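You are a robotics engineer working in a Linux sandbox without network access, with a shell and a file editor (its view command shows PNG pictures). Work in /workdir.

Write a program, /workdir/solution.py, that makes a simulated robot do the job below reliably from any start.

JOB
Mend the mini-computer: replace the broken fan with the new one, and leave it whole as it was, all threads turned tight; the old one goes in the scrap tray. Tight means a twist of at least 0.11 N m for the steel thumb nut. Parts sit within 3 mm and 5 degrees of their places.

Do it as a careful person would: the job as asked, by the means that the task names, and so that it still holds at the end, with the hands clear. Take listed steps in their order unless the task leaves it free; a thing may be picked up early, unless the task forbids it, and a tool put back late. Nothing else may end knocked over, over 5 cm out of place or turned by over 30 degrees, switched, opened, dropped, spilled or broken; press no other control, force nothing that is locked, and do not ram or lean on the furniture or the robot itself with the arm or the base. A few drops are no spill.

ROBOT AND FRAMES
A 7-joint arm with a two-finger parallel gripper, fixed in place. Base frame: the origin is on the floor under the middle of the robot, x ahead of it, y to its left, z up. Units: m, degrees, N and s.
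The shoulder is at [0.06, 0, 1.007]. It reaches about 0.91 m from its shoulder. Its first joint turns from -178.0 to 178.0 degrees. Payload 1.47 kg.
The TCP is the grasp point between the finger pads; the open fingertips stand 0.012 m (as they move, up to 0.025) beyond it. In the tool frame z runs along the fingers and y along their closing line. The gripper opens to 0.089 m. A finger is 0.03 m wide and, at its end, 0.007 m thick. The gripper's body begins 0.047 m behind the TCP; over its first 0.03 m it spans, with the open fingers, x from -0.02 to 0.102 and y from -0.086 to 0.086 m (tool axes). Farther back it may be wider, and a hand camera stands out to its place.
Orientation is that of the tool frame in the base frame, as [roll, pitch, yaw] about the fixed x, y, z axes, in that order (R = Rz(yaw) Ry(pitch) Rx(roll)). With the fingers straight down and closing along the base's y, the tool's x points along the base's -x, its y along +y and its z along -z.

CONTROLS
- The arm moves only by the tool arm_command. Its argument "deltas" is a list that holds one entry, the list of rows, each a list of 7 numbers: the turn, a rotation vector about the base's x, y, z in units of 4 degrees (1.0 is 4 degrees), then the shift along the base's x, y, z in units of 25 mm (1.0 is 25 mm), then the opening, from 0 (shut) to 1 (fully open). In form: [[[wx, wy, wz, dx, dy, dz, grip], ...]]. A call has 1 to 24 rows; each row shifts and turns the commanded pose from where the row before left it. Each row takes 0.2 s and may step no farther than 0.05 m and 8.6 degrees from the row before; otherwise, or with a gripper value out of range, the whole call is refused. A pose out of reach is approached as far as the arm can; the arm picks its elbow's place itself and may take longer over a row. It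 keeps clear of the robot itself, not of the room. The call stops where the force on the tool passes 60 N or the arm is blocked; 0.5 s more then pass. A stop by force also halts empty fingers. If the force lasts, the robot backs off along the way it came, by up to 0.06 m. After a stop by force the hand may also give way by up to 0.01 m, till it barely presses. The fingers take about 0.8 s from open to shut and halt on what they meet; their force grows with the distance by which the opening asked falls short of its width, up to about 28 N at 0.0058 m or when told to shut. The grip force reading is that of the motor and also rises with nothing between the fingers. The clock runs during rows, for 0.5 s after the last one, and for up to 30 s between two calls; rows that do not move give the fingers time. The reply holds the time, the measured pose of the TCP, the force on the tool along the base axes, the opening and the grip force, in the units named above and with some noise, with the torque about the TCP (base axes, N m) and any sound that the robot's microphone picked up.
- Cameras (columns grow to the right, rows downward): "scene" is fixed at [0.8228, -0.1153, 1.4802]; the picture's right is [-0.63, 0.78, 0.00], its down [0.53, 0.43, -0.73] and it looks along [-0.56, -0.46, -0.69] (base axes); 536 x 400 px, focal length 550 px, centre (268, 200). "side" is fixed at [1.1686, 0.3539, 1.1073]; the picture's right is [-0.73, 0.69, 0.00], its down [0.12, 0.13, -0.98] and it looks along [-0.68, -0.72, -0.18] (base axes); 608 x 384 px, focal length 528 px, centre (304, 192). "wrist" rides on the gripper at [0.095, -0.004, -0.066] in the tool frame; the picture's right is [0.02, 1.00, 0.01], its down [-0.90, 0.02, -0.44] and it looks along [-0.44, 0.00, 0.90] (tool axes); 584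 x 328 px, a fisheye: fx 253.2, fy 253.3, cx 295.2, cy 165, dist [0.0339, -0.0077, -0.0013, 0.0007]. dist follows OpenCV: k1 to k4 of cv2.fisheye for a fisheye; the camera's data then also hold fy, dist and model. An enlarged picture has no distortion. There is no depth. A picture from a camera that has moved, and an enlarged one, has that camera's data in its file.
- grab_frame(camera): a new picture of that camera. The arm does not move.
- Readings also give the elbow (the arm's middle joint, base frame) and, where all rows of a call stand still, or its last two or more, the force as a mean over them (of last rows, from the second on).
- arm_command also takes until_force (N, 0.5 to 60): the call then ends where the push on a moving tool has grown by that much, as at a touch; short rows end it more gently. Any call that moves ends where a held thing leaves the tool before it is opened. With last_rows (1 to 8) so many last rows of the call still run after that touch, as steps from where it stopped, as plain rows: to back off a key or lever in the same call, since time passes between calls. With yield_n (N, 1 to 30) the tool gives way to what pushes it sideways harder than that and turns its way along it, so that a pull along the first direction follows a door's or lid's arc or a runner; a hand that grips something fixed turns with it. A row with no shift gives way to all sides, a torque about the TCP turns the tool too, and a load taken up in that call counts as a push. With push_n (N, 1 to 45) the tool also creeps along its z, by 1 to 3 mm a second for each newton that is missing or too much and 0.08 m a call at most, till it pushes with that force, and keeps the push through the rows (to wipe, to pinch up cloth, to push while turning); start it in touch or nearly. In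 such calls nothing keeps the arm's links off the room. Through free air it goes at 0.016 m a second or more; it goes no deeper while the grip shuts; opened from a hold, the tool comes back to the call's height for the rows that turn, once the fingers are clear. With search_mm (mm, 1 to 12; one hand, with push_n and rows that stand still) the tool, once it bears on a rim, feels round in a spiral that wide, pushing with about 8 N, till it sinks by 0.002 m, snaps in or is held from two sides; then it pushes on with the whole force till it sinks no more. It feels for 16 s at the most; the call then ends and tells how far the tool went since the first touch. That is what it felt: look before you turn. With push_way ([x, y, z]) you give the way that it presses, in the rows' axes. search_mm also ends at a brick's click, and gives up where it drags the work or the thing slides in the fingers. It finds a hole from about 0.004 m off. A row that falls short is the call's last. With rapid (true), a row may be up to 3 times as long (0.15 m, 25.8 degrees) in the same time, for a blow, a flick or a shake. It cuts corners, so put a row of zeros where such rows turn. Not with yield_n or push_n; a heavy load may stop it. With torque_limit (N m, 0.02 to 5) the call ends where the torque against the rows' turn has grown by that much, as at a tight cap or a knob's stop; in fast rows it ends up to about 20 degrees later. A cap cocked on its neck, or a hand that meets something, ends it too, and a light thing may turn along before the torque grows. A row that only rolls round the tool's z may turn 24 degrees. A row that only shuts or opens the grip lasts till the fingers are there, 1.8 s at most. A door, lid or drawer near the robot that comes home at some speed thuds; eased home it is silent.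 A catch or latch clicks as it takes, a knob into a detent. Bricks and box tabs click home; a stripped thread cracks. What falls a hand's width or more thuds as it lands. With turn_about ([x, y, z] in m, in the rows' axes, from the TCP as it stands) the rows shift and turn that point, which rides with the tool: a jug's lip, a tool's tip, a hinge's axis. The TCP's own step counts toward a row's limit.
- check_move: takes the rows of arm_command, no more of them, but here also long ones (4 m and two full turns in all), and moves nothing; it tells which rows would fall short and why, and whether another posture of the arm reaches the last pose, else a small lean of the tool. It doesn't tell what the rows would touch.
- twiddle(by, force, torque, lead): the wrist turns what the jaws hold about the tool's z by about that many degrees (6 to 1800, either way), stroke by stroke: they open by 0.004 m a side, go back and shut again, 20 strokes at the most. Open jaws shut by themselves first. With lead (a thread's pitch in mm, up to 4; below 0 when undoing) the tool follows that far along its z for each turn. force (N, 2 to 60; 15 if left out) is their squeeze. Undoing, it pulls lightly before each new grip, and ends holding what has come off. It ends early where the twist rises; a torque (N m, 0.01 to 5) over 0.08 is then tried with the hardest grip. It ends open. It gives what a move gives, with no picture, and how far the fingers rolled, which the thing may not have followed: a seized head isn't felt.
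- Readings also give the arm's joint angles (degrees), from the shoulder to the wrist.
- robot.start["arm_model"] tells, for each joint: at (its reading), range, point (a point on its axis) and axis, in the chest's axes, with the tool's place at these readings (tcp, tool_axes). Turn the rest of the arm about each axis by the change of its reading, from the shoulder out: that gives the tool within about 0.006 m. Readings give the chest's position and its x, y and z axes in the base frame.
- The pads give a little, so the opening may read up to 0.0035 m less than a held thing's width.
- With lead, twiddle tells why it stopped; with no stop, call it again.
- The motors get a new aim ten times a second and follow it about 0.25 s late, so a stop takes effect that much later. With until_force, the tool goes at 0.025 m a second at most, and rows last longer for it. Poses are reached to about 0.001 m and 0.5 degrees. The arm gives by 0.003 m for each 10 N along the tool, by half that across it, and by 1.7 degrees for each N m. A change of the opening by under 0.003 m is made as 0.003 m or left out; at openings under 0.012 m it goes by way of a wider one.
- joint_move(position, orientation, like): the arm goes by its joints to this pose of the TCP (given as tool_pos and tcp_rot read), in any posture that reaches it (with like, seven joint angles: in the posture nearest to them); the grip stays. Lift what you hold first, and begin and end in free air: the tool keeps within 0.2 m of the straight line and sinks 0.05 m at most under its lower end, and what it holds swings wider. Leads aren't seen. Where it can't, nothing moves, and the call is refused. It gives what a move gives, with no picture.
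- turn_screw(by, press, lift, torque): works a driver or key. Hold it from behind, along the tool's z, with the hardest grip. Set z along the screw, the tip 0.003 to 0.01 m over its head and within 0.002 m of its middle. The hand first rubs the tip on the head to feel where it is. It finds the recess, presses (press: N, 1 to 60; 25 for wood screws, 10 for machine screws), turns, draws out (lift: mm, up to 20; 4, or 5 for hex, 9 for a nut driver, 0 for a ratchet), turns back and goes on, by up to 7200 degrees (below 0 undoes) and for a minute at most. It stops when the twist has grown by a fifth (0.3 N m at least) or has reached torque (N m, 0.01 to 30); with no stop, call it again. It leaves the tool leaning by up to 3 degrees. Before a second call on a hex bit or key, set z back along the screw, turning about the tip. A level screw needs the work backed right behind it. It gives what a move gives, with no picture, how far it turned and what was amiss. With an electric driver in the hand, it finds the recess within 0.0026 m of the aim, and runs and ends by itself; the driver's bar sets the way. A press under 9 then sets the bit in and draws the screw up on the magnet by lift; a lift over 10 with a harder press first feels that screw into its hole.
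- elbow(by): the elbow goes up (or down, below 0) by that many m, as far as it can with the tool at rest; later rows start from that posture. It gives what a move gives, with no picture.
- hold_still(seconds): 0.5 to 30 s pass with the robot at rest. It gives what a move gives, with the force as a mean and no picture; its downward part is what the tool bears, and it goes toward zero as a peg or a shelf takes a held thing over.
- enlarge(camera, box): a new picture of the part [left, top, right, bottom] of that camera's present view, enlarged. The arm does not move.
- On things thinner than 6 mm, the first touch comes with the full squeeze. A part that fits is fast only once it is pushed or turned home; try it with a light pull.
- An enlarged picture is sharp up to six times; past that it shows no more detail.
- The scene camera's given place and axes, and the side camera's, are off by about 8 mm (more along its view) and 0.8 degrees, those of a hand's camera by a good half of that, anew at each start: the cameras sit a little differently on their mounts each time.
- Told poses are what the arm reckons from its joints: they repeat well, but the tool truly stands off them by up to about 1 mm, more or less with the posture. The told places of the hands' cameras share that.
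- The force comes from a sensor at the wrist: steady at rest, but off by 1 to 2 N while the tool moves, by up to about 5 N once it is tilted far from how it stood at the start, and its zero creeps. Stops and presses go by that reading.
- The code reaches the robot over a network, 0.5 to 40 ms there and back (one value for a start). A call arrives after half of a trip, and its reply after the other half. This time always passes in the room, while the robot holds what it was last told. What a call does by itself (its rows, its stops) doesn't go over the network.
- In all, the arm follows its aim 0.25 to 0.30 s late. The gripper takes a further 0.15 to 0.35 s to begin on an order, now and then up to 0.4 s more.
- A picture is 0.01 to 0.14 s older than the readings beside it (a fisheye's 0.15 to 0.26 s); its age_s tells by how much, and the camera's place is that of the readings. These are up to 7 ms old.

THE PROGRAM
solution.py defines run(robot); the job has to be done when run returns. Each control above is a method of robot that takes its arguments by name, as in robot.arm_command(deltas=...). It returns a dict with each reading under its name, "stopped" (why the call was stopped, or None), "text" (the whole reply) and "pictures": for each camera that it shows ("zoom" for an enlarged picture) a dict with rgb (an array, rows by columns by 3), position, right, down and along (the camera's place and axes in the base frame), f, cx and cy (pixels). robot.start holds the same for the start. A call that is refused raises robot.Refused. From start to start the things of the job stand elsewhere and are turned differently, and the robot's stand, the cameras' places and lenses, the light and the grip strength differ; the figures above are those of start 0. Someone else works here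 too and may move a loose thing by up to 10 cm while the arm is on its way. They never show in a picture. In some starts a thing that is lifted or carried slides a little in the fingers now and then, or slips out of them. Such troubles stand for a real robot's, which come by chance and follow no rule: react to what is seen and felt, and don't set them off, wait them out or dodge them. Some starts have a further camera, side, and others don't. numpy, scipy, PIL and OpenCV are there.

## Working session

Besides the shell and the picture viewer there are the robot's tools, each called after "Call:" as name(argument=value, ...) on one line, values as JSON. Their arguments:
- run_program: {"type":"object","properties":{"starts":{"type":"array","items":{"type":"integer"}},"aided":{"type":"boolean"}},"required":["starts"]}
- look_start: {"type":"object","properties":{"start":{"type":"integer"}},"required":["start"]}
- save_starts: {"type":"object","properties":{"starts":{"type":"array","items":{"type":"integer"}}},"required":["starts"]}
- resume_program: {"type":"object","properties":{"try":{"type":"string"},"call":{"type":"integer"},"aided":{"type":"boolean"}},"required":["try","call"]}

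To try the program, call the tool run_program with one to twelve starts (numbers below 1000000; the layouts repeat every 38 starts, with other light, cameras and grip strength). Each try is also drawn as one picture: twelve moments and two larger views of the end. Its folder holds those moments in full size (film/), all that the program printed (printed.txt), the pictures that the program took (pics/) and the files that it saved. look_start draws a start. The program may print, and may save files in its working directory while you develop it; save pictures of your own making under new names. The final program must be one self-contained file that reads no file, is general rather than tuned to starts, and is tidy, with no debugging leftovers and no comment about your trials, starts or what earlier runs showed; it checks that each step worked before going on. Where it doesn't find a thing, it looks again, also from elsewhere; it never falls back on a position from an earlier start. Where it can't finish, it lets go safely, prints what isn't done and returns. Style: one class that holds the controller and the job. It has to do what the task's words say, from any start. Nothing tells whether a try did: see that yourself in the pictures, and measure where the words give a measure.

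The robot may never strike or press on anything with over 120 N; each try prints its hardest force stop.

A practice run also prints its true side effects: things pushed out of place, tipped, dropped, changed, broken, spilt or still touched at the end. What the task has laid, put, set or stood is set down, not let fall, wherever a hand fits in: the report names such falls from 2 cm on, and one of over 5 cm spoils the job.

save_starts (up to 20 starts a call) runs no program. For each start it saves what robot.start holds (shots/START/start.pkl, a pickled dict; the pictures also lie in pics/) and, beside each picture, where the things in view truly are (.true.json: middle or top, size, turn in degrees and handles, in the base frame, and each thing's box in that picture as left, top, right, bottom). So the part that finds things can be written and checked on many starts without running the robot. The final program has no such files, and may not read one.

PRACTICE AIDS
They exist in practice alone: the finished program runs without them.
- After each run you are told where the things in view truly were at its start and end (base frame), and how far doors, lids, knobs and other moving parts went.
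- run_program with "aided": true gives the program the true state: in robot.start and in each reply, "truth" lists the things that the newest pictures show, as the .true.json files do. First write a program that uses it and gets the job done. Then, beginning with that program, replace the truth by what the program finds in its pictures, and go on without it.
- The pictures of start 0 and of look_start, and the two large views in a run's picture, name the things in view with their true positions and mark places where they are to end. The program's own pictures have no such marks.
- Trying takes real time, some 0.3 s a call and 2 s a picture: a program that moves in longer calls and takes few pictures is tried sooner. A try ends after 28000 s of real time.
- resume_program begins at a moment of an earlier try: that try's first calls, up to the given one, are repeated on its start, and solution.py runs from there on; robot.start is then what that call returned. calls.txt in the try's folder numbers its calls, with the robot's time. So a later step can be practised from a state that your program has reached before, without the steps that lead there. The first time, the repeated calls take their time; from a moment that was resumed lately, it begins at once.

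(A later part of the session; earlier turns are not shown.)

View /workdir/v/m0.jpg

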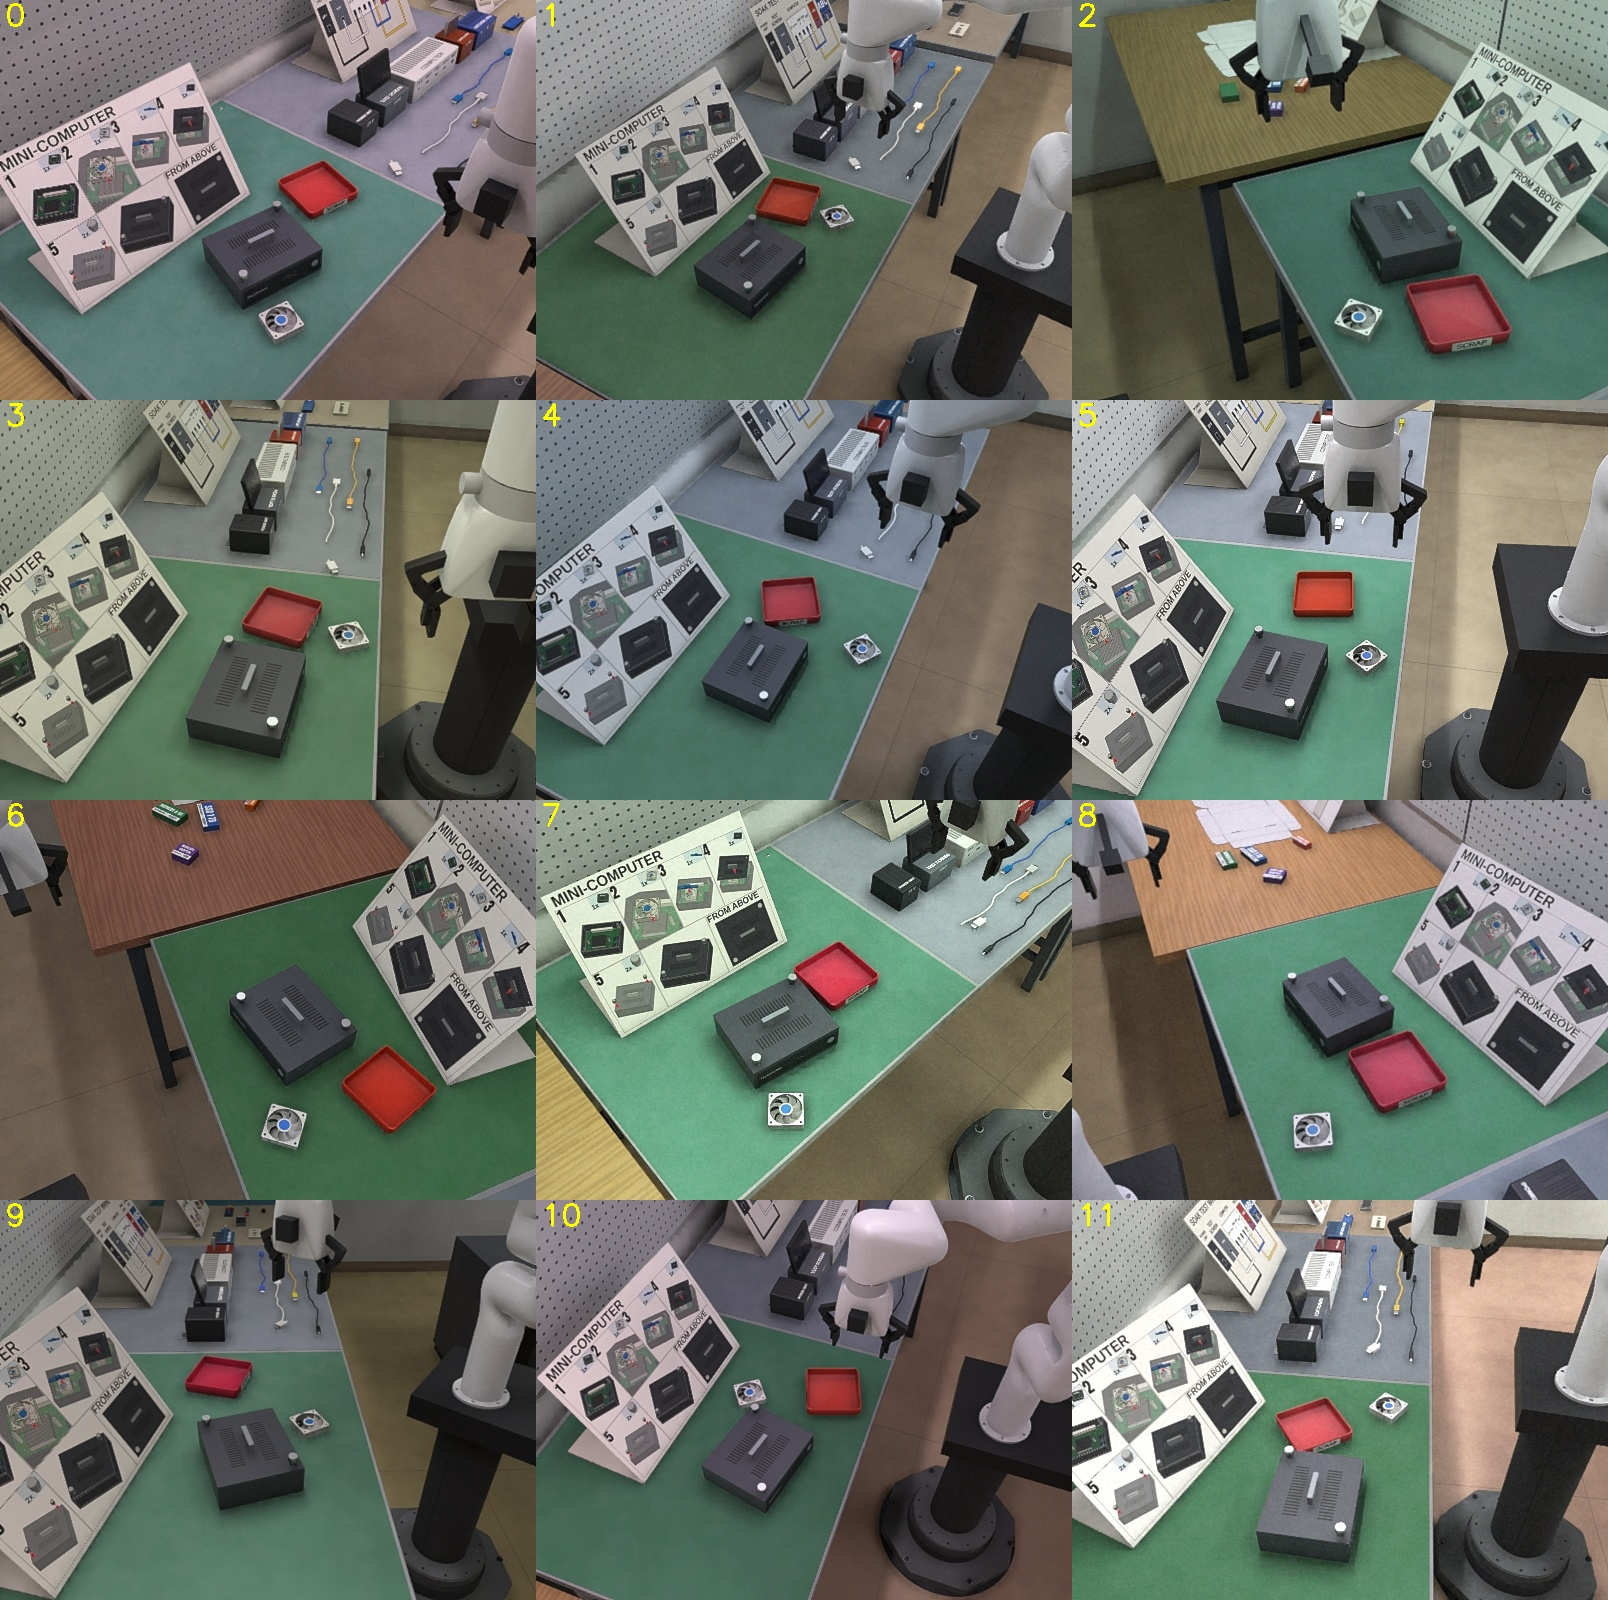

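View /workdir/v/m12.jpg

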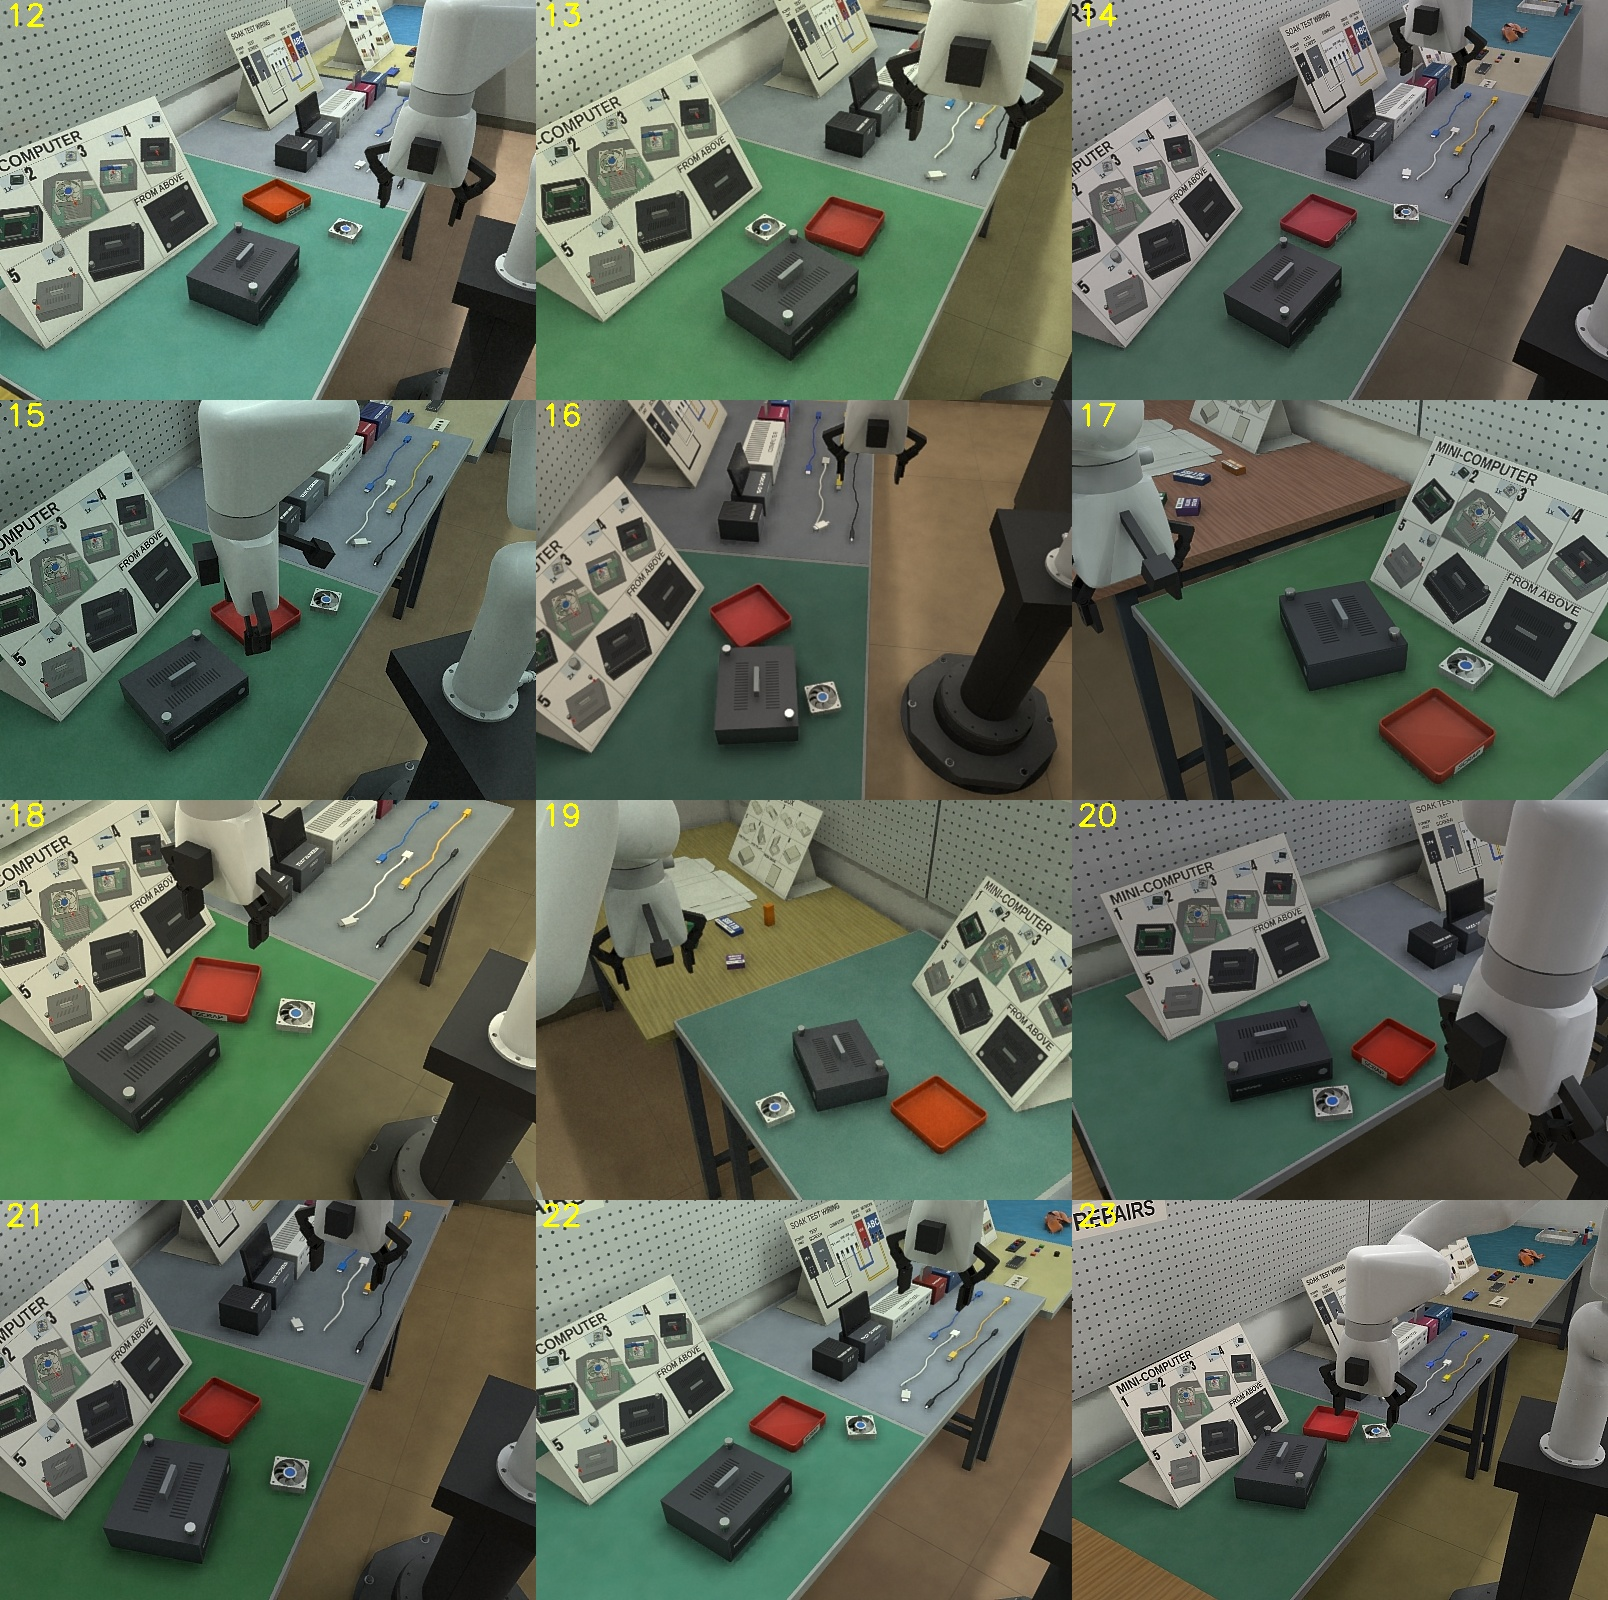

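View /workdir/v/m24.jpg

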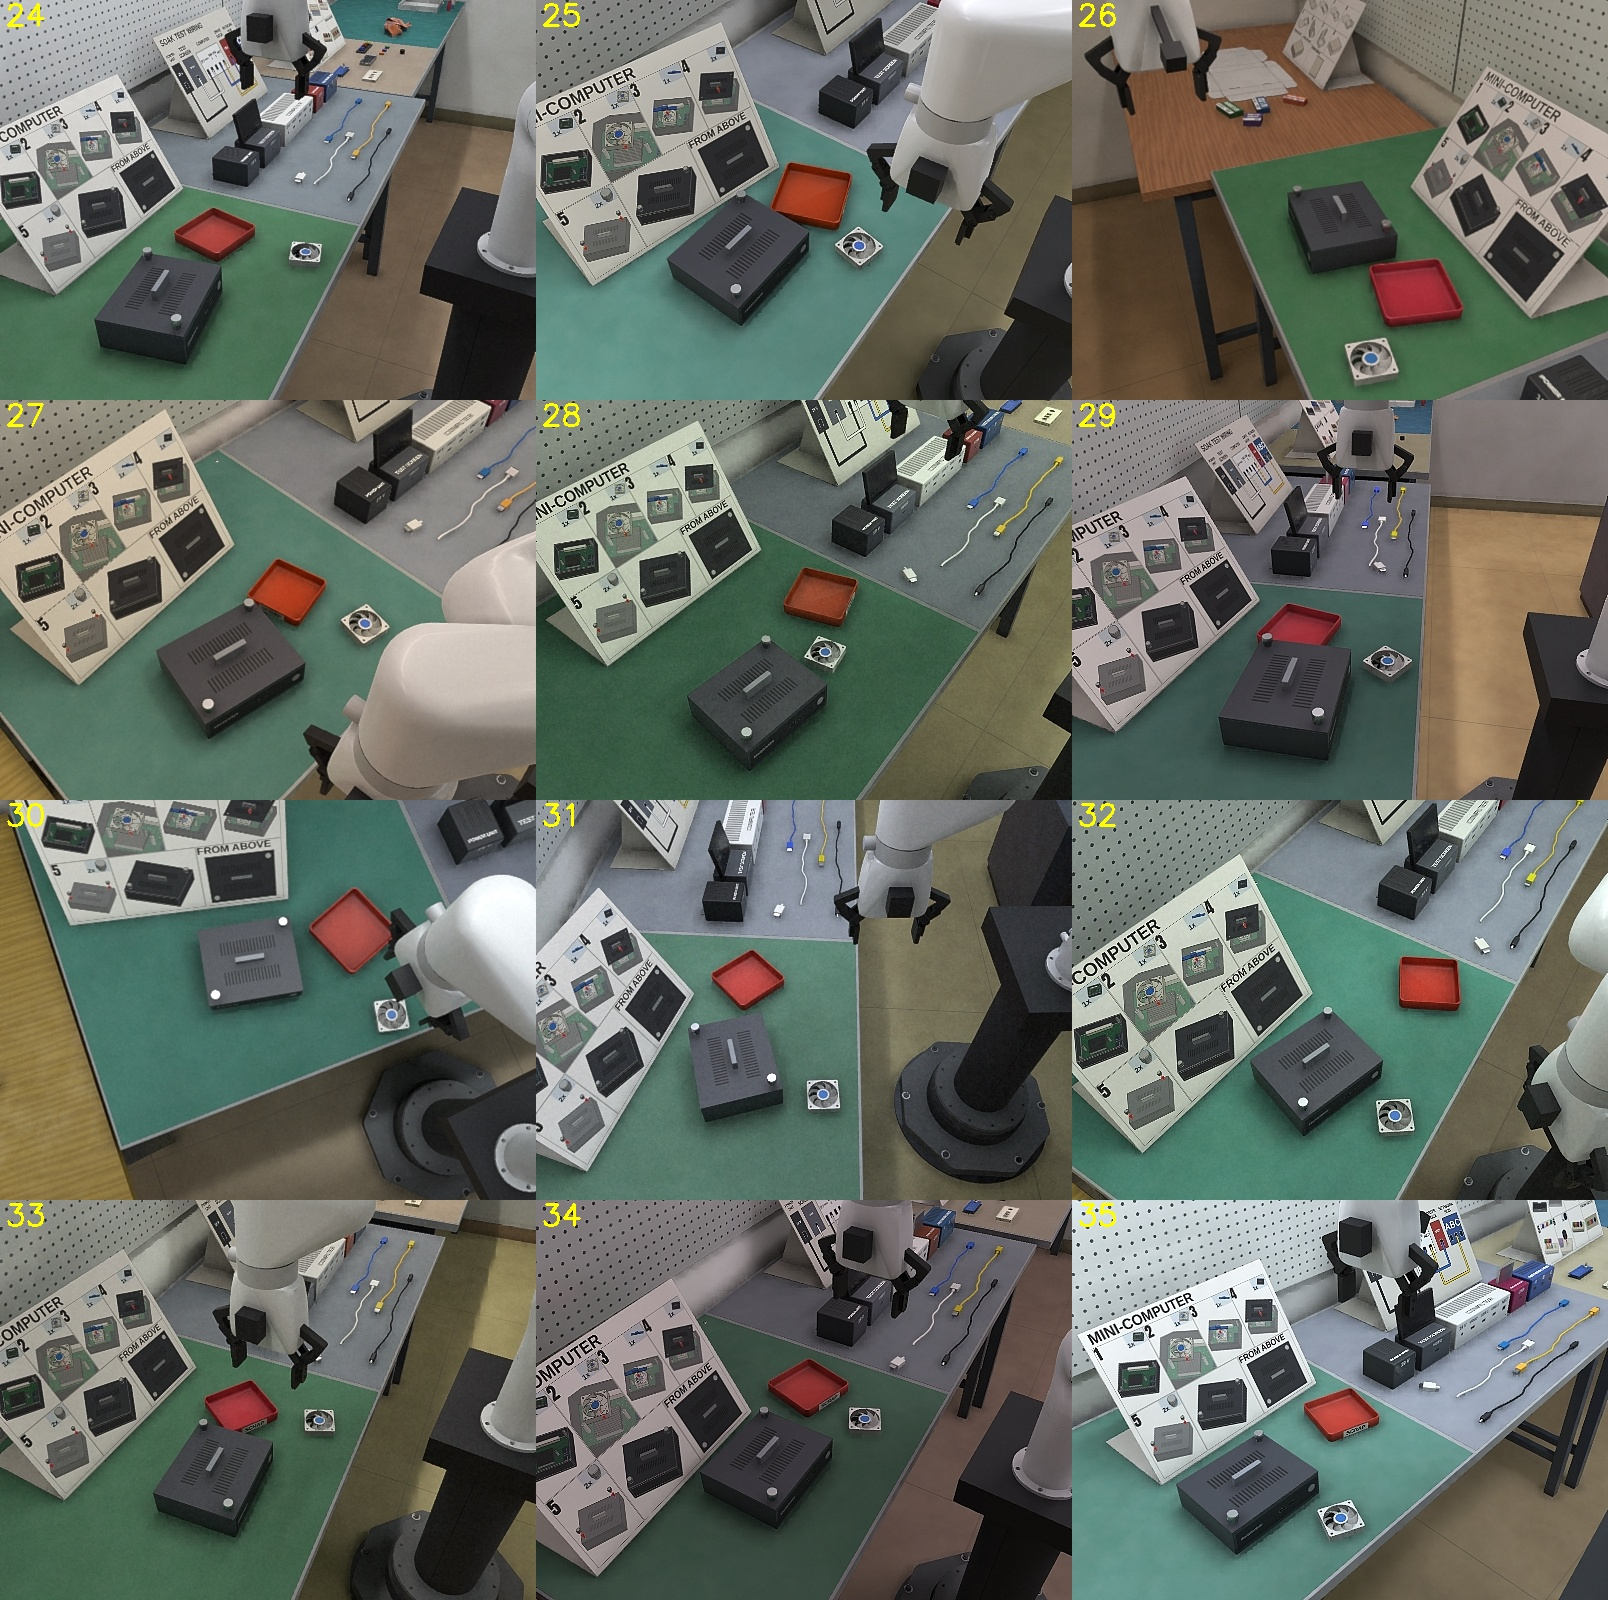

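```bash
cd /workdir; mkdir -p dev; cat > dev/base.py <<'E'
import numpy as np, cv2, pickle, time
from scipy.spatial.transform import Rotation as Rot

def down(yaw):
    """fingers down; yaw = direction of the tool's x"""
    return Rot.from_euler('xyz',[180,0,yaw],degrees=True).as_matrix()

class B:
    def __init__(s, robot):
        s.r=robot; s.last=robot.start; s.g=min(1,robot.start['grip_width']/0.089); s.n=0
    @property
    def p(s): return np.array(s.last['tool_pos'])
    @property
    def R(s): return Rot.from_euler('xyz',s.last['tcp_rot'],degrees=True).as_matrix()
    def note(s,tag,rep):
        if 'tool_pos' in rep: s.last=rep
        t=rep['text']
        t=' | '.join(l for l in t.split('\n') if not l.startswith(('chest','elbow','truth')))
        print(tag,':',t, 'PICS',list(rep.get('pictures',{})))
        return rep
    def move(s,p=None,R=None,g=None,step=0.03,rstep=7,hold=0,**kw):
        p=s.p if p is None else np.array(p,float)
        R=s.R if R is None else R
        if g is not None: s.g=g
        d=p-s.p; w=np.degrees(Rot.from_matrix(R@s.R.T).as_rotvec())
        n=int(max(1,np.ceil(np.linalg.norm(d)/step),np.ceil(np.linalg.norm(w)/rstep)))
        rows=[[*(w/n/4),*(d/n/0.025),s.g]]*n+[[0]*6+[s.g]]*hold
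        rows=[[float(x) for x in r] for r in rows]
        for i in range(0,len(rows),24):
            rep=s.note('move',s.r.arm_command(deltas=[rows[i:i+24]],**kw))
            if rep['stopped']: break
        return rep
    def pic(s,cam='wrist',box=None,tag=''):
        rep=s.r.grab_frame(camera=cam) if box is None else s.r.enlarge(camera=cam,box=[int(b) for b in box])
        pc=rep['pictures'][cam if box is None else 'zoom']
        s.n+=1
        pickle.dump(dict(pic=pc,truth=rep.get('truth'),p=s.p,R=s.R),open(f'pic{s.n:02d}{tag}.pkl','wb'))
        print('pic',s.n,tag,{k:(v if k!='rgb' else v.shape) for k,v in pc.items()}, list(rep))
        return rep
    def things(s,rep,name): return [t for t in (rep['truth']['things'] if isinstance(rep['truth'],dict) else rep['truth']) if t['name']==name]
E
cat dev/base.py > solution.py; cat >> solution.py <<'E'
def run(robot):
    b=B(robot)
    print(robot.start['truth'])
    b.pic('scene',[0,60,260,320])
    b.pic('scene',[70,120,170,220])
    b.pic('scene',[120,70,220,170])
    b.pic('scene',[0,140,100,240])
    b.pic('scene',[40,200,140,300])
    c=b.things(robot.start,'vented cover')[0]
    ctr=np.array(c['centre']); yaw=c['yaw']-90
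    b.move(ctr+[0,0.02,0.15],down(yaw))
    b.pic()
    b.pic('wrist',[192,60,392,260])
    b.move(ctr+[0,0.0,0.06],down(yaw))
    b.pic()
    b.pic('wrist',[142,20,442,300])
    n=max(b.things(robot.start,'steel thumb nut'),key=lambda t:t['centre'][0])
    b.move(np.array(n['centre'])+[0,0.0,0.05],down(yaw))
    b.pic()
    b.pic('wrist',[245,170,345,270])
    b.move(g=0)
    b.pic()
    b.move(g=0.3)
    b.pic()
E
```

```text
(no output)
```

Call:
run_program(starts=[0], aided=true)

```text
start 0: the program ran to its end; ended at 11 s after 18 calls; force stops 0; side effects: none; picture: runs/003_start0/film.png
truly, at the start (base frame, m): new fan middle [0.436, -0.435, 0.732], turned 69.0 degrees; vented cover middle [0.358, -0.54, 0.79], turned 162.0 degrees; steel thumb nut middle [0.438, -0.51, 0.791], turned -126.0 degrees; steel thumb nut middle [0.279, -0.57, 0.79], turned 162.0 degrees; scrap top [0.145, -0.576, 0.728], turned 162.0 degrees; mini computer middle [0.358, -0.54, 0.755], turned 162.0 degrees
truly, at the end (base frame, m): new fan middle [0.436, -0.435, 0.732], turned 69.0 degrees; vented cover middle [0.358, -0.54, 0.79], turned 162.0 degrees; steel thumb nut middle [0.438, -0.51, 0.791], turned -126.0 degrees; steel thumb nut middle [0.279, -0.57, 0.79], turned 162.0 degrees; scrap top [0.145, -0.576, 0.728], turned 162.0 degrees; mini computer middle [0.358, -0.54, 0.755], turned 162.0 degrees; scrap tray middle [0.145, -0.576, 0.736], turned 162.0 degrees; leaflet middle [0.425, -0.78, 0.849], turned 176.0 degrees; white plug middle [-0.016, -0.491, 0.73], turned -38.0 degrees
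, 56.4, 84.6, 175.2] | out of reach, approached as far as the arm can: row 1 (row 1: joint 1, 7 at its end (1 is at the shoulder); short by 0.026 m and 4.0 degrees) | joints allow a turn about the tool's z of: [0.0, -350.0] PICS []
pic 10  {'position': array([ 0.3419, -0.364 ,  1.0069]), 'right': array([ 0.9983,  0.0574, -0.007 ]), 'down': array([ 0.0543, -0.889 ,  0.4546]), 'along': array([ 0.02  , -0.4543, -0.8906]), 'f': 253.2, 'cx': 295.2, 'cy': 165.0, 'fy': 253.3, 'dist': array([ 0.0339, -0.0077, -0.0013,  0.0007]), 'model': 'fisheye', 'age_s': 0.165, 'rgb': (328, 584, 3)} ['stopped', 'text', 'taken', 'truth', 'pictures']
pic 11  {'position': array([ 0.3419, -0.364 ,  1.0069]), 'right': array([ 0.9983,  0.0574, -0.007 ]), 'down': array([ 0.0543, -0.889 ,  0.4546]), 'along': array([ 0.02  , -0.4542, -0.8907]), 'f': 1380.3, 'cx': 293.1, 'cy': -27.5, 'age_s': 0.185, 'rgb': (584, 584, 3)} ['stopped', 'text', '5.45 times; it has an f, cx and cy of its own', 'truth', 'pictures']
move : t: 9.7 | tool_pos: [0.3509, -0.4585, 0.9401] | tcp_rot: [179.9, 0.7, 92.1] | contact_force: [-0.3, -0.2, 0.3] | mean force: [-0.18, -0.08, 0.18] | torque: [0.02, -0.04, 0.0] | grip_width: 0.0 | finger_force: 23.2 | joint angles: [-175.2, -56.0, 89.7, 98.9, 56.4, 84.6, 175.2] | joints allow a turn about the tool's z of: [0.0, -350.0] PICS []
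pic 12  {'position': array([ 0.3419, -0.3639,  1.0068]), 'right': array([ 0.9983,  0.0575, -0.007 ]), 'down': array([ 0.0544, -0.889 ,  0.4546]), 'along': array([ 0.02  , -0.4542, -0.8907]), 'f': 253.2, 'cx': 295.2, 'cy': 165.0, 'fy': 253.3, 'dist': array([ 0.0339, -0.0077, -0.0013,  0.0007]), 'model': 'fisheye', 'age_s': 0.167, 'rgb': (328, 584, 3)} ['stopped', 'text', 'taken', 'truth', 'pictures']
move : t: 11.1 | tool_pos: [0.3509, -0.4585, 0.9401] | tcp_rot: [179.9, 0.7, 92.1] | contact_force: [-0.1, 0.0, 0.1] | mean force: [-0.13, -0.08, 0.17] | torque: [0.0, -0.02, 0.0] | grip_width: 0.0269 | finger_force: 0.1 | joint angles: [-175.2, -56.0, 89.7, 98.9, 56.4, 84.6, 175.2] | joints allow a turn about the tool's z of: [0.0, -350.0] PICS []
pic 13  {'position': array([ 0.3419, -0.3639,  1.0068]), 'right': array([ 0.9983,  0.0575, -0.007 ]), 'down': array([ 0.0544, -0.889 ,  0.4546]), 'along': array([ 0.02  , -0.4542, -0.8907]), 'f': 253.2, 'cx': 295.2, 'cy': 165.0, 'fy': 253.3, 'dist': array([ 0.0339, -0.0077, -0.0013,  0.0007]), 'model': 'fisheye', 'age_s': 0.161, 'rgb': (328, 584, 3)} ['stopped', 'text', 'taken', 'truth', 'pictures']
```

```bash
cd /workdir; ls runs/003_start0 runs/003_start0/*/; grep -v '^pic' runs/003_start0/printed.txt | cut -c1-700; cat runs/003_start0/calls.txt | cut -c1-200
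```

```text
runs/003_start0:
calls.txt
film
film.png
pic01.pkl
pic02.pkl
pic03.pkl
pic04.pkl
pic05.pkl
pic06.pkl
pic07.pkl
pic08.pkl
pic09.pkl
pic10.pkl
pic11.pkl
pic12.pkl
pic13.pkl
pics
printed.txt
solution.py

runs/003_start0/film/:
00_0s.png
01_0s.png
02_5s.png
03_5s.png
04_5s.png
05_5s.png
06_11s.png
07_11s.png
08_11s.png
09_11s.png
10_11s.png
11_11s.png

runs/003_start0/pics/:
000_scene.json
000_scene.png
000_side.json
000_side.png
000_wrist.json
000_wrist.png
001_zoom.json
001_zoom.png
002_zoom.json
002_zoom.png
003_zoom.json
003_zoom.png
004_zoom.json
004_zoom.png
005_zoom.json
005_zoom.png
008_wrist.json
008_wrist.png
009_zoom.json
009_zoom.png
011_wrist.json
011_wrist.png
012_zoom.json
012_zoom.png
014_wrist.json
014_wrist.png
015_zoom.json
015_zoom.png
017_wrist.json
017_wrist.png
020_wrist.json
020_wrist.png
[{'name': 'new fan', 'centre': [0.436, -0.435, 0.732], 'size': [0.054, 0.054, 0.014], 'yaw': 69.0, 'tilt': 0, 'foot_top_z': [0.725, 0.739]}, {'name': 'vented cover', 'centre': [0.358, -0.54, 0.79], 'size': [0.161, 0.134, 0.023], 'yaw': 162.0, 'tilt': 0, 'foot_top_z': [0.778, 0.801]}, {'name': 'steel thumb nut', 'centre': [0.438, -0.51, 0.791], 'size': [0.015, 0.015, 0.018], 'yaw': -126.0, 'tilt': 0, 'foot_top_z': [0.782, 0.8]}, {'name': 'steel thumb nut', 'centre': [0.279, -0.57, 0.79], 'size': [0.015, 0.015, 0.018], 'yaw': 162.0, 'tilt': 0, 'foot_top_z': [0.781, 0.799]}, {'name': 'scrap', 'top': [0.145, -0.576, 0.728], 'size': [0.113, 0.113], 'yaw': 162.0}, {'name': 'mini computer', 'centre
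move : t: 5.4 | tool_pos: [0.3492, -0.4565, 0.9461] | tcp_rot: [179.8, 0.1, 93.1] | contact_force: [0.1, 0.1, -0.1] | torque: [0.0, 0.01, 0.0] | grip_width: 0.0888 | finger_force: 0.0 | joint angles: [-175.3, -52.8, 91.1, 98.6, 53.4, 83.9, 175.4] | out of reach, approached as far as the arm can: row 13 (row 13: joint 1, 7 at its end (1 is at the shoulder); short by 0.004 m and 1.0 degrees) | joints allow a turn about the tool's z of: [0.0, -350.0] PICS []
move : t: 7.0 | tool_pos: [0.3479, -0.4586, 0.9433] | tcp_rot: [-179.8, 0.4, 92.5] | contact_force: [0.0, -0.2, 0.4] | torque: [0.03, 0.0, 0.0] | grip_width: 0.0888 | finger_force: 0.1 | joint angles: [-175.5, -54.4, 90.5, 98.6, 54.6, 84.2, 175.3] | out of reach, approached as far as the arm can: row 1 (row 1: joint 1, 7 at its end (1 is at the shoulder); short by 0.022 m and 4.0 degrees) | joints allow a turn about the tool's z of: [0.0, -350.0] PICS []
move : t: 7.8 | tool_pos: [0.3509, -0.4585, 0.9402] | tcp_rot: [179.9, 0.7, 92.1] | contact_force: [-0.1, 0.0, 0.0] | torque: [-0.01, -0.01, 0.0] | grip_width: 0.0888 | finger_force: 0.1 | joint angles: [-175.2, -56.0, 89.7, 98.8, 56.4, 84.6, 175.2] | out of reach, approached as far as the arm can: row 1 (row 1: joint 1, 7 at its end (1 is at the shoulder); short by 0.026 m and 4.0 degrees) | joints allow a turn about the tool's z of: [0.0, -350.0] PICS []
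move : t: 9.7 | tool_pos: [0.3509, -0.4585, 0.9401] | tcp_rot: [179.9, 0.7, 92.1] | contact_force: [-0.3, -0.2, 0.3] | mean force: [-0.18, -0.08, 0.18] | torque: [0.02, -0.04, 0.0] | grip_width: 0.0 | finger_force: 23.2 | joint angles: [-175.2, -56.0, 89.7, 98.9, 56.4, 84.6, 175.2] | joints allow a turn about the tool's z of: [0.0, -350.0] PICS []
move : t: 11.1 | tool_pos: [0.3509, -0.4585, 0.9401] | tcp_rot: [179.9, 0.7, 92.1] | contact_force: [-0.1, 0.0, 0.1] | mean force: [-0.13, -0.08, 0.17] | torque: [0.0, -0.02, 0.0] | grip_width: 0.0269 | finger_force: 0.1 | joint angles: [-175.2, -56.0, 89.7, 98.9, 56.4, 84.6, 175.2] | joints allow a turn about the tool's z of: [0.0, -350.0] PICS []
1 0.0 s enlarge
2 0.1 s enlarge
3 0.1 s enlarge
4 0.1 s enlarge
5 0.1 s enlarge
6 5.4 s arm_command
7 5.4 s grab_frame
8 5.4 s enlarge
9 7.0 s arm_command
10 7.0 s grab_frame
11 7.1 s enlarge
12 7.8 s arm_command
13 7.9 s grab_frame
14 7.9 s enlarge
15 9.7 s arm_command
16 9.7 s grab_frame
17 11.1 s arm_command
18 11.1 s grab_frame
```

View /workdir/runs/003_start0/film.png

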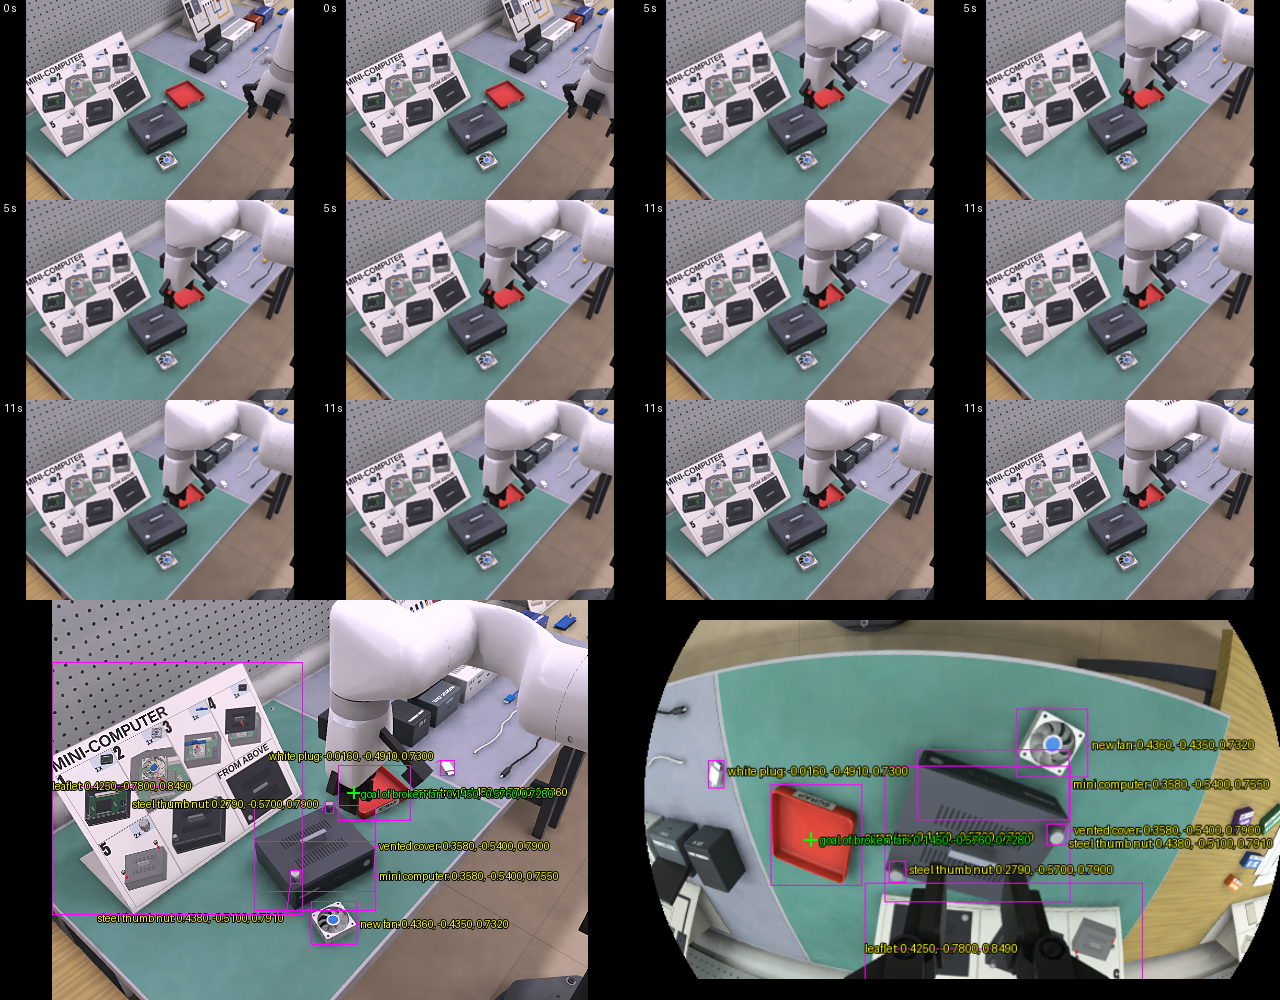

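```bash
cd /workdir; cat > dev/mont.py <<'E'
import sys, cv2, numpy as np
# mont.py out cols width files...
out,cols,w=sys.argv[1],int(sys.argv[2]),int(sys.argv[3])
ims=[]
for f in sys.argv[4:]:
    im=cv2.imread(f); im=cv2.resize(im,(w,int(im.shape[0]*w/im.shape[1])),interpolation=cv2.INTER_CUBIC if w>im.shape[1] else cv2.INTER_AREA)
    cv2.putText(im,'/'.join(f.split('/')[-3::2])[-34:],(3,14),0,0.5,(0,255,255),1); ims.append(im)
rows=[]
for i in range(0,len(ims),cols):
    r=ims[i:i+cols]; h=max(x.shape[0] for x in r)
    r=[np.pad(x,((0,h-x.shape[0]),(0,0),(0,0))) for x in r]
    while len(r)<cols: r.append(r[0]*0)
    rows.append(np.hstack(r))
cv2.imwrite(out,np.vstack(rows))
E
python3 dev/mont.py v/a.jpg 3 536 runs/003_start0/pics/00[1-5]_zoom.png runs/003_start0/pics/009_zoom.png
```

```text
(no output)
```

View /workdir/v/a.jpg

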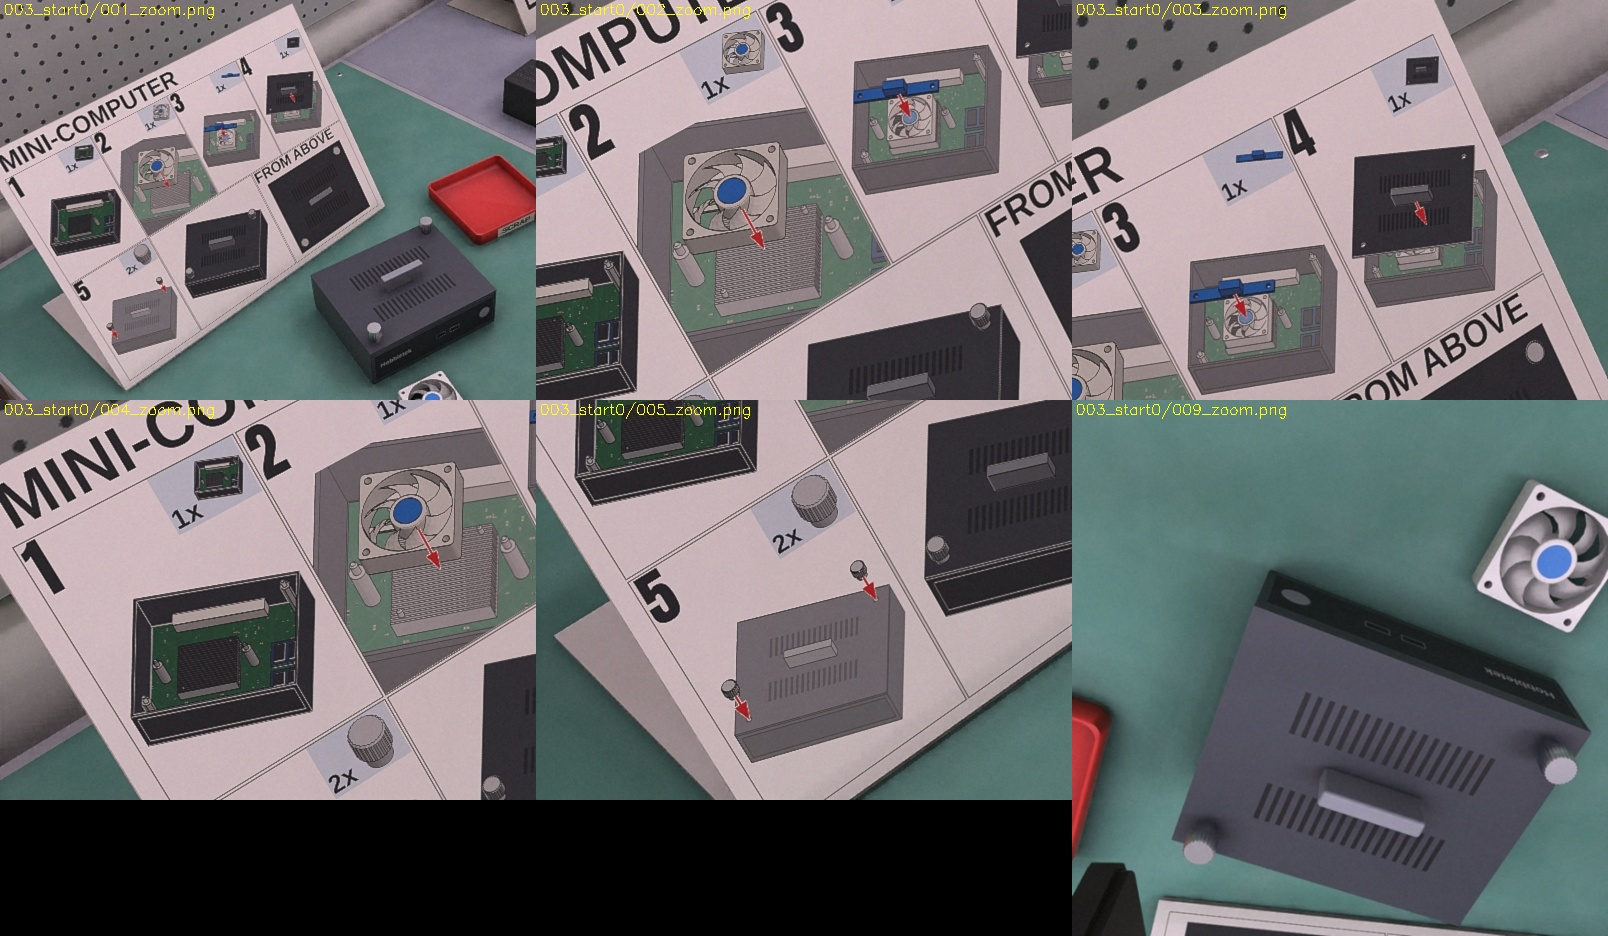

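```bash
cd /workdir; cat > /tmp/a.py <<'E'
import pickle, json, glob, numpy as np
for i in range(38):
    s=pickle.load(open(f'shots/{i}/start.pkl','rb'))
    T={}
    for f in glob.glob(f'shots/{i}/pics/*.true.json'):
        for x in json.load(open(f))['things']: T[(x['name'],tuple(x.get('centre',x.get('top'))))]=x
    A=np.array(s['chest axes']);c=np.array(s['chest position']); P=np.array(s['arm_model']['point'])
    sh=c+A.T@P[0]
    o=''
    cov=[x for k,x in T.items() if k[0]=='vented cover'][0]
    for k,x in sorted(T.items()):
        if k[0] in('steel thumb nut','new fan','scrap','vented cover'):
            d=np.array(k[1])-sh; o+=f" {k[0][-5:]} {np.hypot(*d[:2]):.3f}"
    lf=[x for k,x in T.items() if k[0]=='leaflet']
    print(i,sh.round(3),round(np.degrees(np.arctan2(A[0,1],A[0,0]))),round(np.linalg.norm(P[3]-P[0])+np.linalg.norm(P[4]-P[3]),3),o,'dz %.3f'%(cov['centre'][2]-sh[2]),[(l['centre'],l['size'],l['yaw']) for l in lf])
E
python3 /tmp/a.py
```

```text
0 [ 0.06  -0.     1.007] 0 0.649  w fan 0.575 scrap 0.582 b nut 0.611 b nut 0.635 cover 0.617 dz -0.217 []
1 [0.06  0.    1.007] 0 0.649  w fan 0.445 scrap 0.572 b nut 0.632 b nut 0.651 cover 0.634 dz -0.185 []
2 [ 0.06  -0.     1.007] 0 0.649  w fan 0.486 scrap 0.615 b nut 0.691 b nut 0.661 cover 0.670 dz -0.254 []
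3 [0.06  0.    1.007] 0 0.649  w fan 0.381 scrap 0.496 b nut 0.607 b nut 0.603 cover 0.598 dz -0.267 []
4 [ 0.06  -0.     1.007] 0 0.649  w fan 0.430 scrap 0.611 b nut 0.658 b nut 0.606 cover 0.627 dz -0.210 []
5 [0.06  0.    1.007] 0 0.649  w fan 0.402 scrap 0.481 b nut 0.583 b nut 0.561 cover 0.566 dz -0.242 [([0.246, -0.764, 0.821], [0.392, 0.18, 0.248], 173.0)]
6 [ 0.06  -0.     1.007] 0 0.649  w fan 0.442 scrap 0.625 b nut 0.623 b nut 0.546 cover 0.579 dz -0.261 []
7 [0.06  0.    1.007] 0 0.649  w fan 0.650 scrap 0.604 b nut 0.666 b nut 0.696 cover 0.675 dz -0.270 []
8 [0.06  0.    1.007] 0 0.649  w fan 0.358 scrap 0.551 b nut 0.606 b nut 0.536 cover 0.563 dz -0.155 []
9 [ 0.06  -0.     1.007] 0 0.649  w fan 0.451 scrap 0.614 b nut 0.571 b nut 0.659 cover 0.610 dz -0.165 []
10 [0.06  0.    1.007] 0 0.649  w fan 0.639 scrap 0.435 b nut 0.618 b nut 0.645 cover 0.624 dz -0.140 []
11 [0.06  0.    1.007] 0 0.649  w fan 0.407 scrap 0.565 b nut 0.627 b nut 0.621 cover 0.617 dz -0.243 []
12 [0.06  0.    1.007] 0 0.649  w fan 0.407 scrap 0.590 b nut 0.642 b nut 0.637 cover 0.632 dz -0.135 []
13 [ 0.06  -0.     1.007] 0 0.649  w fan 0.678 scrap 0.539 b nut 0.609 b nut 0.619 cover 0.608 dz -0.250 []
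14 [0.06  0.    1.007] 0 0.649  w fan 0.450 scrap 0.589 b nut 0.596 b nut 0.561 cover 0.573 dz -0.188 []
15 [ 0.06  -0.     1.007] 0 0.649  w fan 0.320 scrap 0.421 b nut 0.492 b nut 0.527 cover 0.503 dz -0.186 [([0.671, -0.34, 0.887], [0.402, 0.184, 0.254], -136.0)]
16 [0.06  0.    1.007] 0 0.649  w fan 0.606 scrap 0.681 b nut 0.738 b nut 0.687 cover 0.707 dz -0.252 []
17 [ 0.06  -0.     1.007] 0 0.649  w fan 0.738 scrap 0.584 b nut 0.674 b nut 0.707 cover 0.683 dz -0.219 []
18 [ 0.06  -0.     1.007] 0 0.649  w fan 0.394 scrap 0.547 b nut 0.643 b nut 0.653 cover 0.640 dz -0.223 []
19 [0.06  0.    1.007] 0 0.649  w fan 0.444 scrap 0.597 b nut 0.572 b nut 0.589 cover 0.575 dz -0.208 []
20 [0.06  0.    1.007] 0 0.649  w fan 0.490 scrap 0.421 b nut 0.595 b nut 0.651 cover 0.616 dz -0.225 []
21 [0.06  0.    1.007] 0 0.649  w fan 0.404 scrap 0.548 b nut 0.632 b nut 0.564 cover 0.592 dz -0.215 []
22 [0.06  0.    1.007] 0 0.649  w fan 0.498 scrap 0.635 b nut 0.695 b nut 0.669 cover 0.676 dz -0.200 []
23 [0.06  0.    1.007] 0 0.649  w fan 0.440 scrap 0.555 b nut 0.653 b nut 0.561 cover 0.600 dz -0.304 []
24 [0.06  0.    1.007] 0 0.649  w fan 0.362 scrap 0.542 b nut 0.629 b nut 0.587 cover 0.602 dz -0.247 [([0.29, -0.766, 0.816], [0.393, 0.18, 0.249], -177.0)]
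25 [ 0.06  -0.     1.007] 0 0.649  w fan 0.451 scrap 0.565 b nut 0.679 b nut 0.663 cover 0.663 dz -0.161 []
26 [0.06  0.    1.007] 0 0.649  w fan 0.485 scrap 0.629 b nut 0.678 b nut 0.689 cover 0.677 dz -0.213 []
27 [0.06  0.    1.007] 0 0.649  w fan 0.482 scrap 0.639 b nut 0.661 b nut 0.663 cover 0.654 dz -0.178 []
28 [ 0.06  -0.     1.007] 0 0.649  w fan 0.529 scrap 0.579 b nut 0.620 b nut 0.638 cover 0.624 dz -0.234 []
29 [ 0.06  -0.     1.007] 0 0.649  w fan 0.449 scrap 0.633 b nut 0.677 b nut 0.615 cover 0.637 dz -0.170 []
30 [0.06  0.    1.007] 0 0.649  w fan 0.375 scrap 0.546 b nut 0.639 b nut 0.663 cover 0.644 dz -0.154 []
31 [ 0.06  -0.     1.007] 0 0.649  w fan 0.571 scrap 0.671 b nut 0.763 b nut 0.654 cover 0.705 dz -0.277 []
32 [ 0.06  -0.     1.007] 0 0.649  w fan 0.422 scrap 0.418 b nut 0.552 b nut 0.575 cover 0.556 dz -0.107 []
33 [ 0.06  -0.     1.007] 0 0.649  w fan 0.355 scrap 0.517 b nut 0.568 b nut 0.539 cover 0.546 dz -0.270 [([0.349, -0.745, 0.801], [0.408, 0.187, 0.257], -179.0)]
34 [ 0.06  -0.     1.007] 0 0.649  w fan 0.351 scrap 0.498 b nut 0.530 b nut 0.508 cover 0.509 dz -0.200 []
35 [ 0.06  -0.     1.007] 0 0.649  w fan 0.472 scrap 0.617 b nut 0.657 b nut 0.609 cover 0.627 dz -0.248 [([0.133, -0.82, 0.821], [0.386, 0.177, 0.244], 179.0)]
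36 [0.06  0.    1.007] 0 0.649  w fan 0.429 scrap 0.472 b nut 0.638 b nut 0.603 cover 0.612 dz -0.143 [([0.281, -0.734, 0.932], [0.439, 0.201, 0.277], -175.0)]
37 [ 0.06  -0.     1.007] 0 0.649  w fan 0.542 scrap 0.670 b nut 0.748 b nut 0.687 cover 0.713 dz -0.276 []
```

```bash
cd /workdir; cat dev/base.py > solution.py; cat >> solution.py <<'E'
def tip(w): return 0.012+np.sqrt(0.055**2-(0.035465-(0.089-w)/2)**2)-0.042039
def run(robot):
    b=B(robot)
    c=b.things(robot.start,'vented cover')[0]
    ctr=np.array(c['centre']); yaw=c['yaw']-180
    b.note('jm',robot.joint_move(position=list(map(float,ctr+[0,0.03,0.15])),orientation=[180,0,yaw]))
    b.pic()
    b.pic('wrist',[192,60,392,260])
    n=max(b.things(robot.start,'steel thumb nut'),key=lambda t:t['centre'][0])
    P=np.array(n['centre']); top=n['foot_top_z'][1]
    b.move([P[0],P[1],top+0.04],down(yaw),g=0.35,hold=3)
    b.pic()
    b.pic('wrist',[205,140,385,320])
    b.move([P[0],P[1],top+0.025-0.011],down(yaw),step=0.01)
    b.pic('wrist',[235,190,355,310])
    b.pic('scene',[200,230,290,320])
    b.move(g=0,hold=3)
    b.pic('wrist',[235,190,355,310])
    for i in range(3):
        rep=b.note('tw',robot.twiddle(by=-720,force=30,lead=-1.0))
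        print(list(rep))
        r=b.pic('wrist',[235,190,355,310])
        print(r['truth'])
        if 'off' in rep['text']: break
    b.move(b.p+[0,0,0.02],step=0.005,until_force=6)
    b.pic('wrist',[235,190,355,310])
    b.pic('scene',[200,230,290,320])
E
```

```text
(no output)
```

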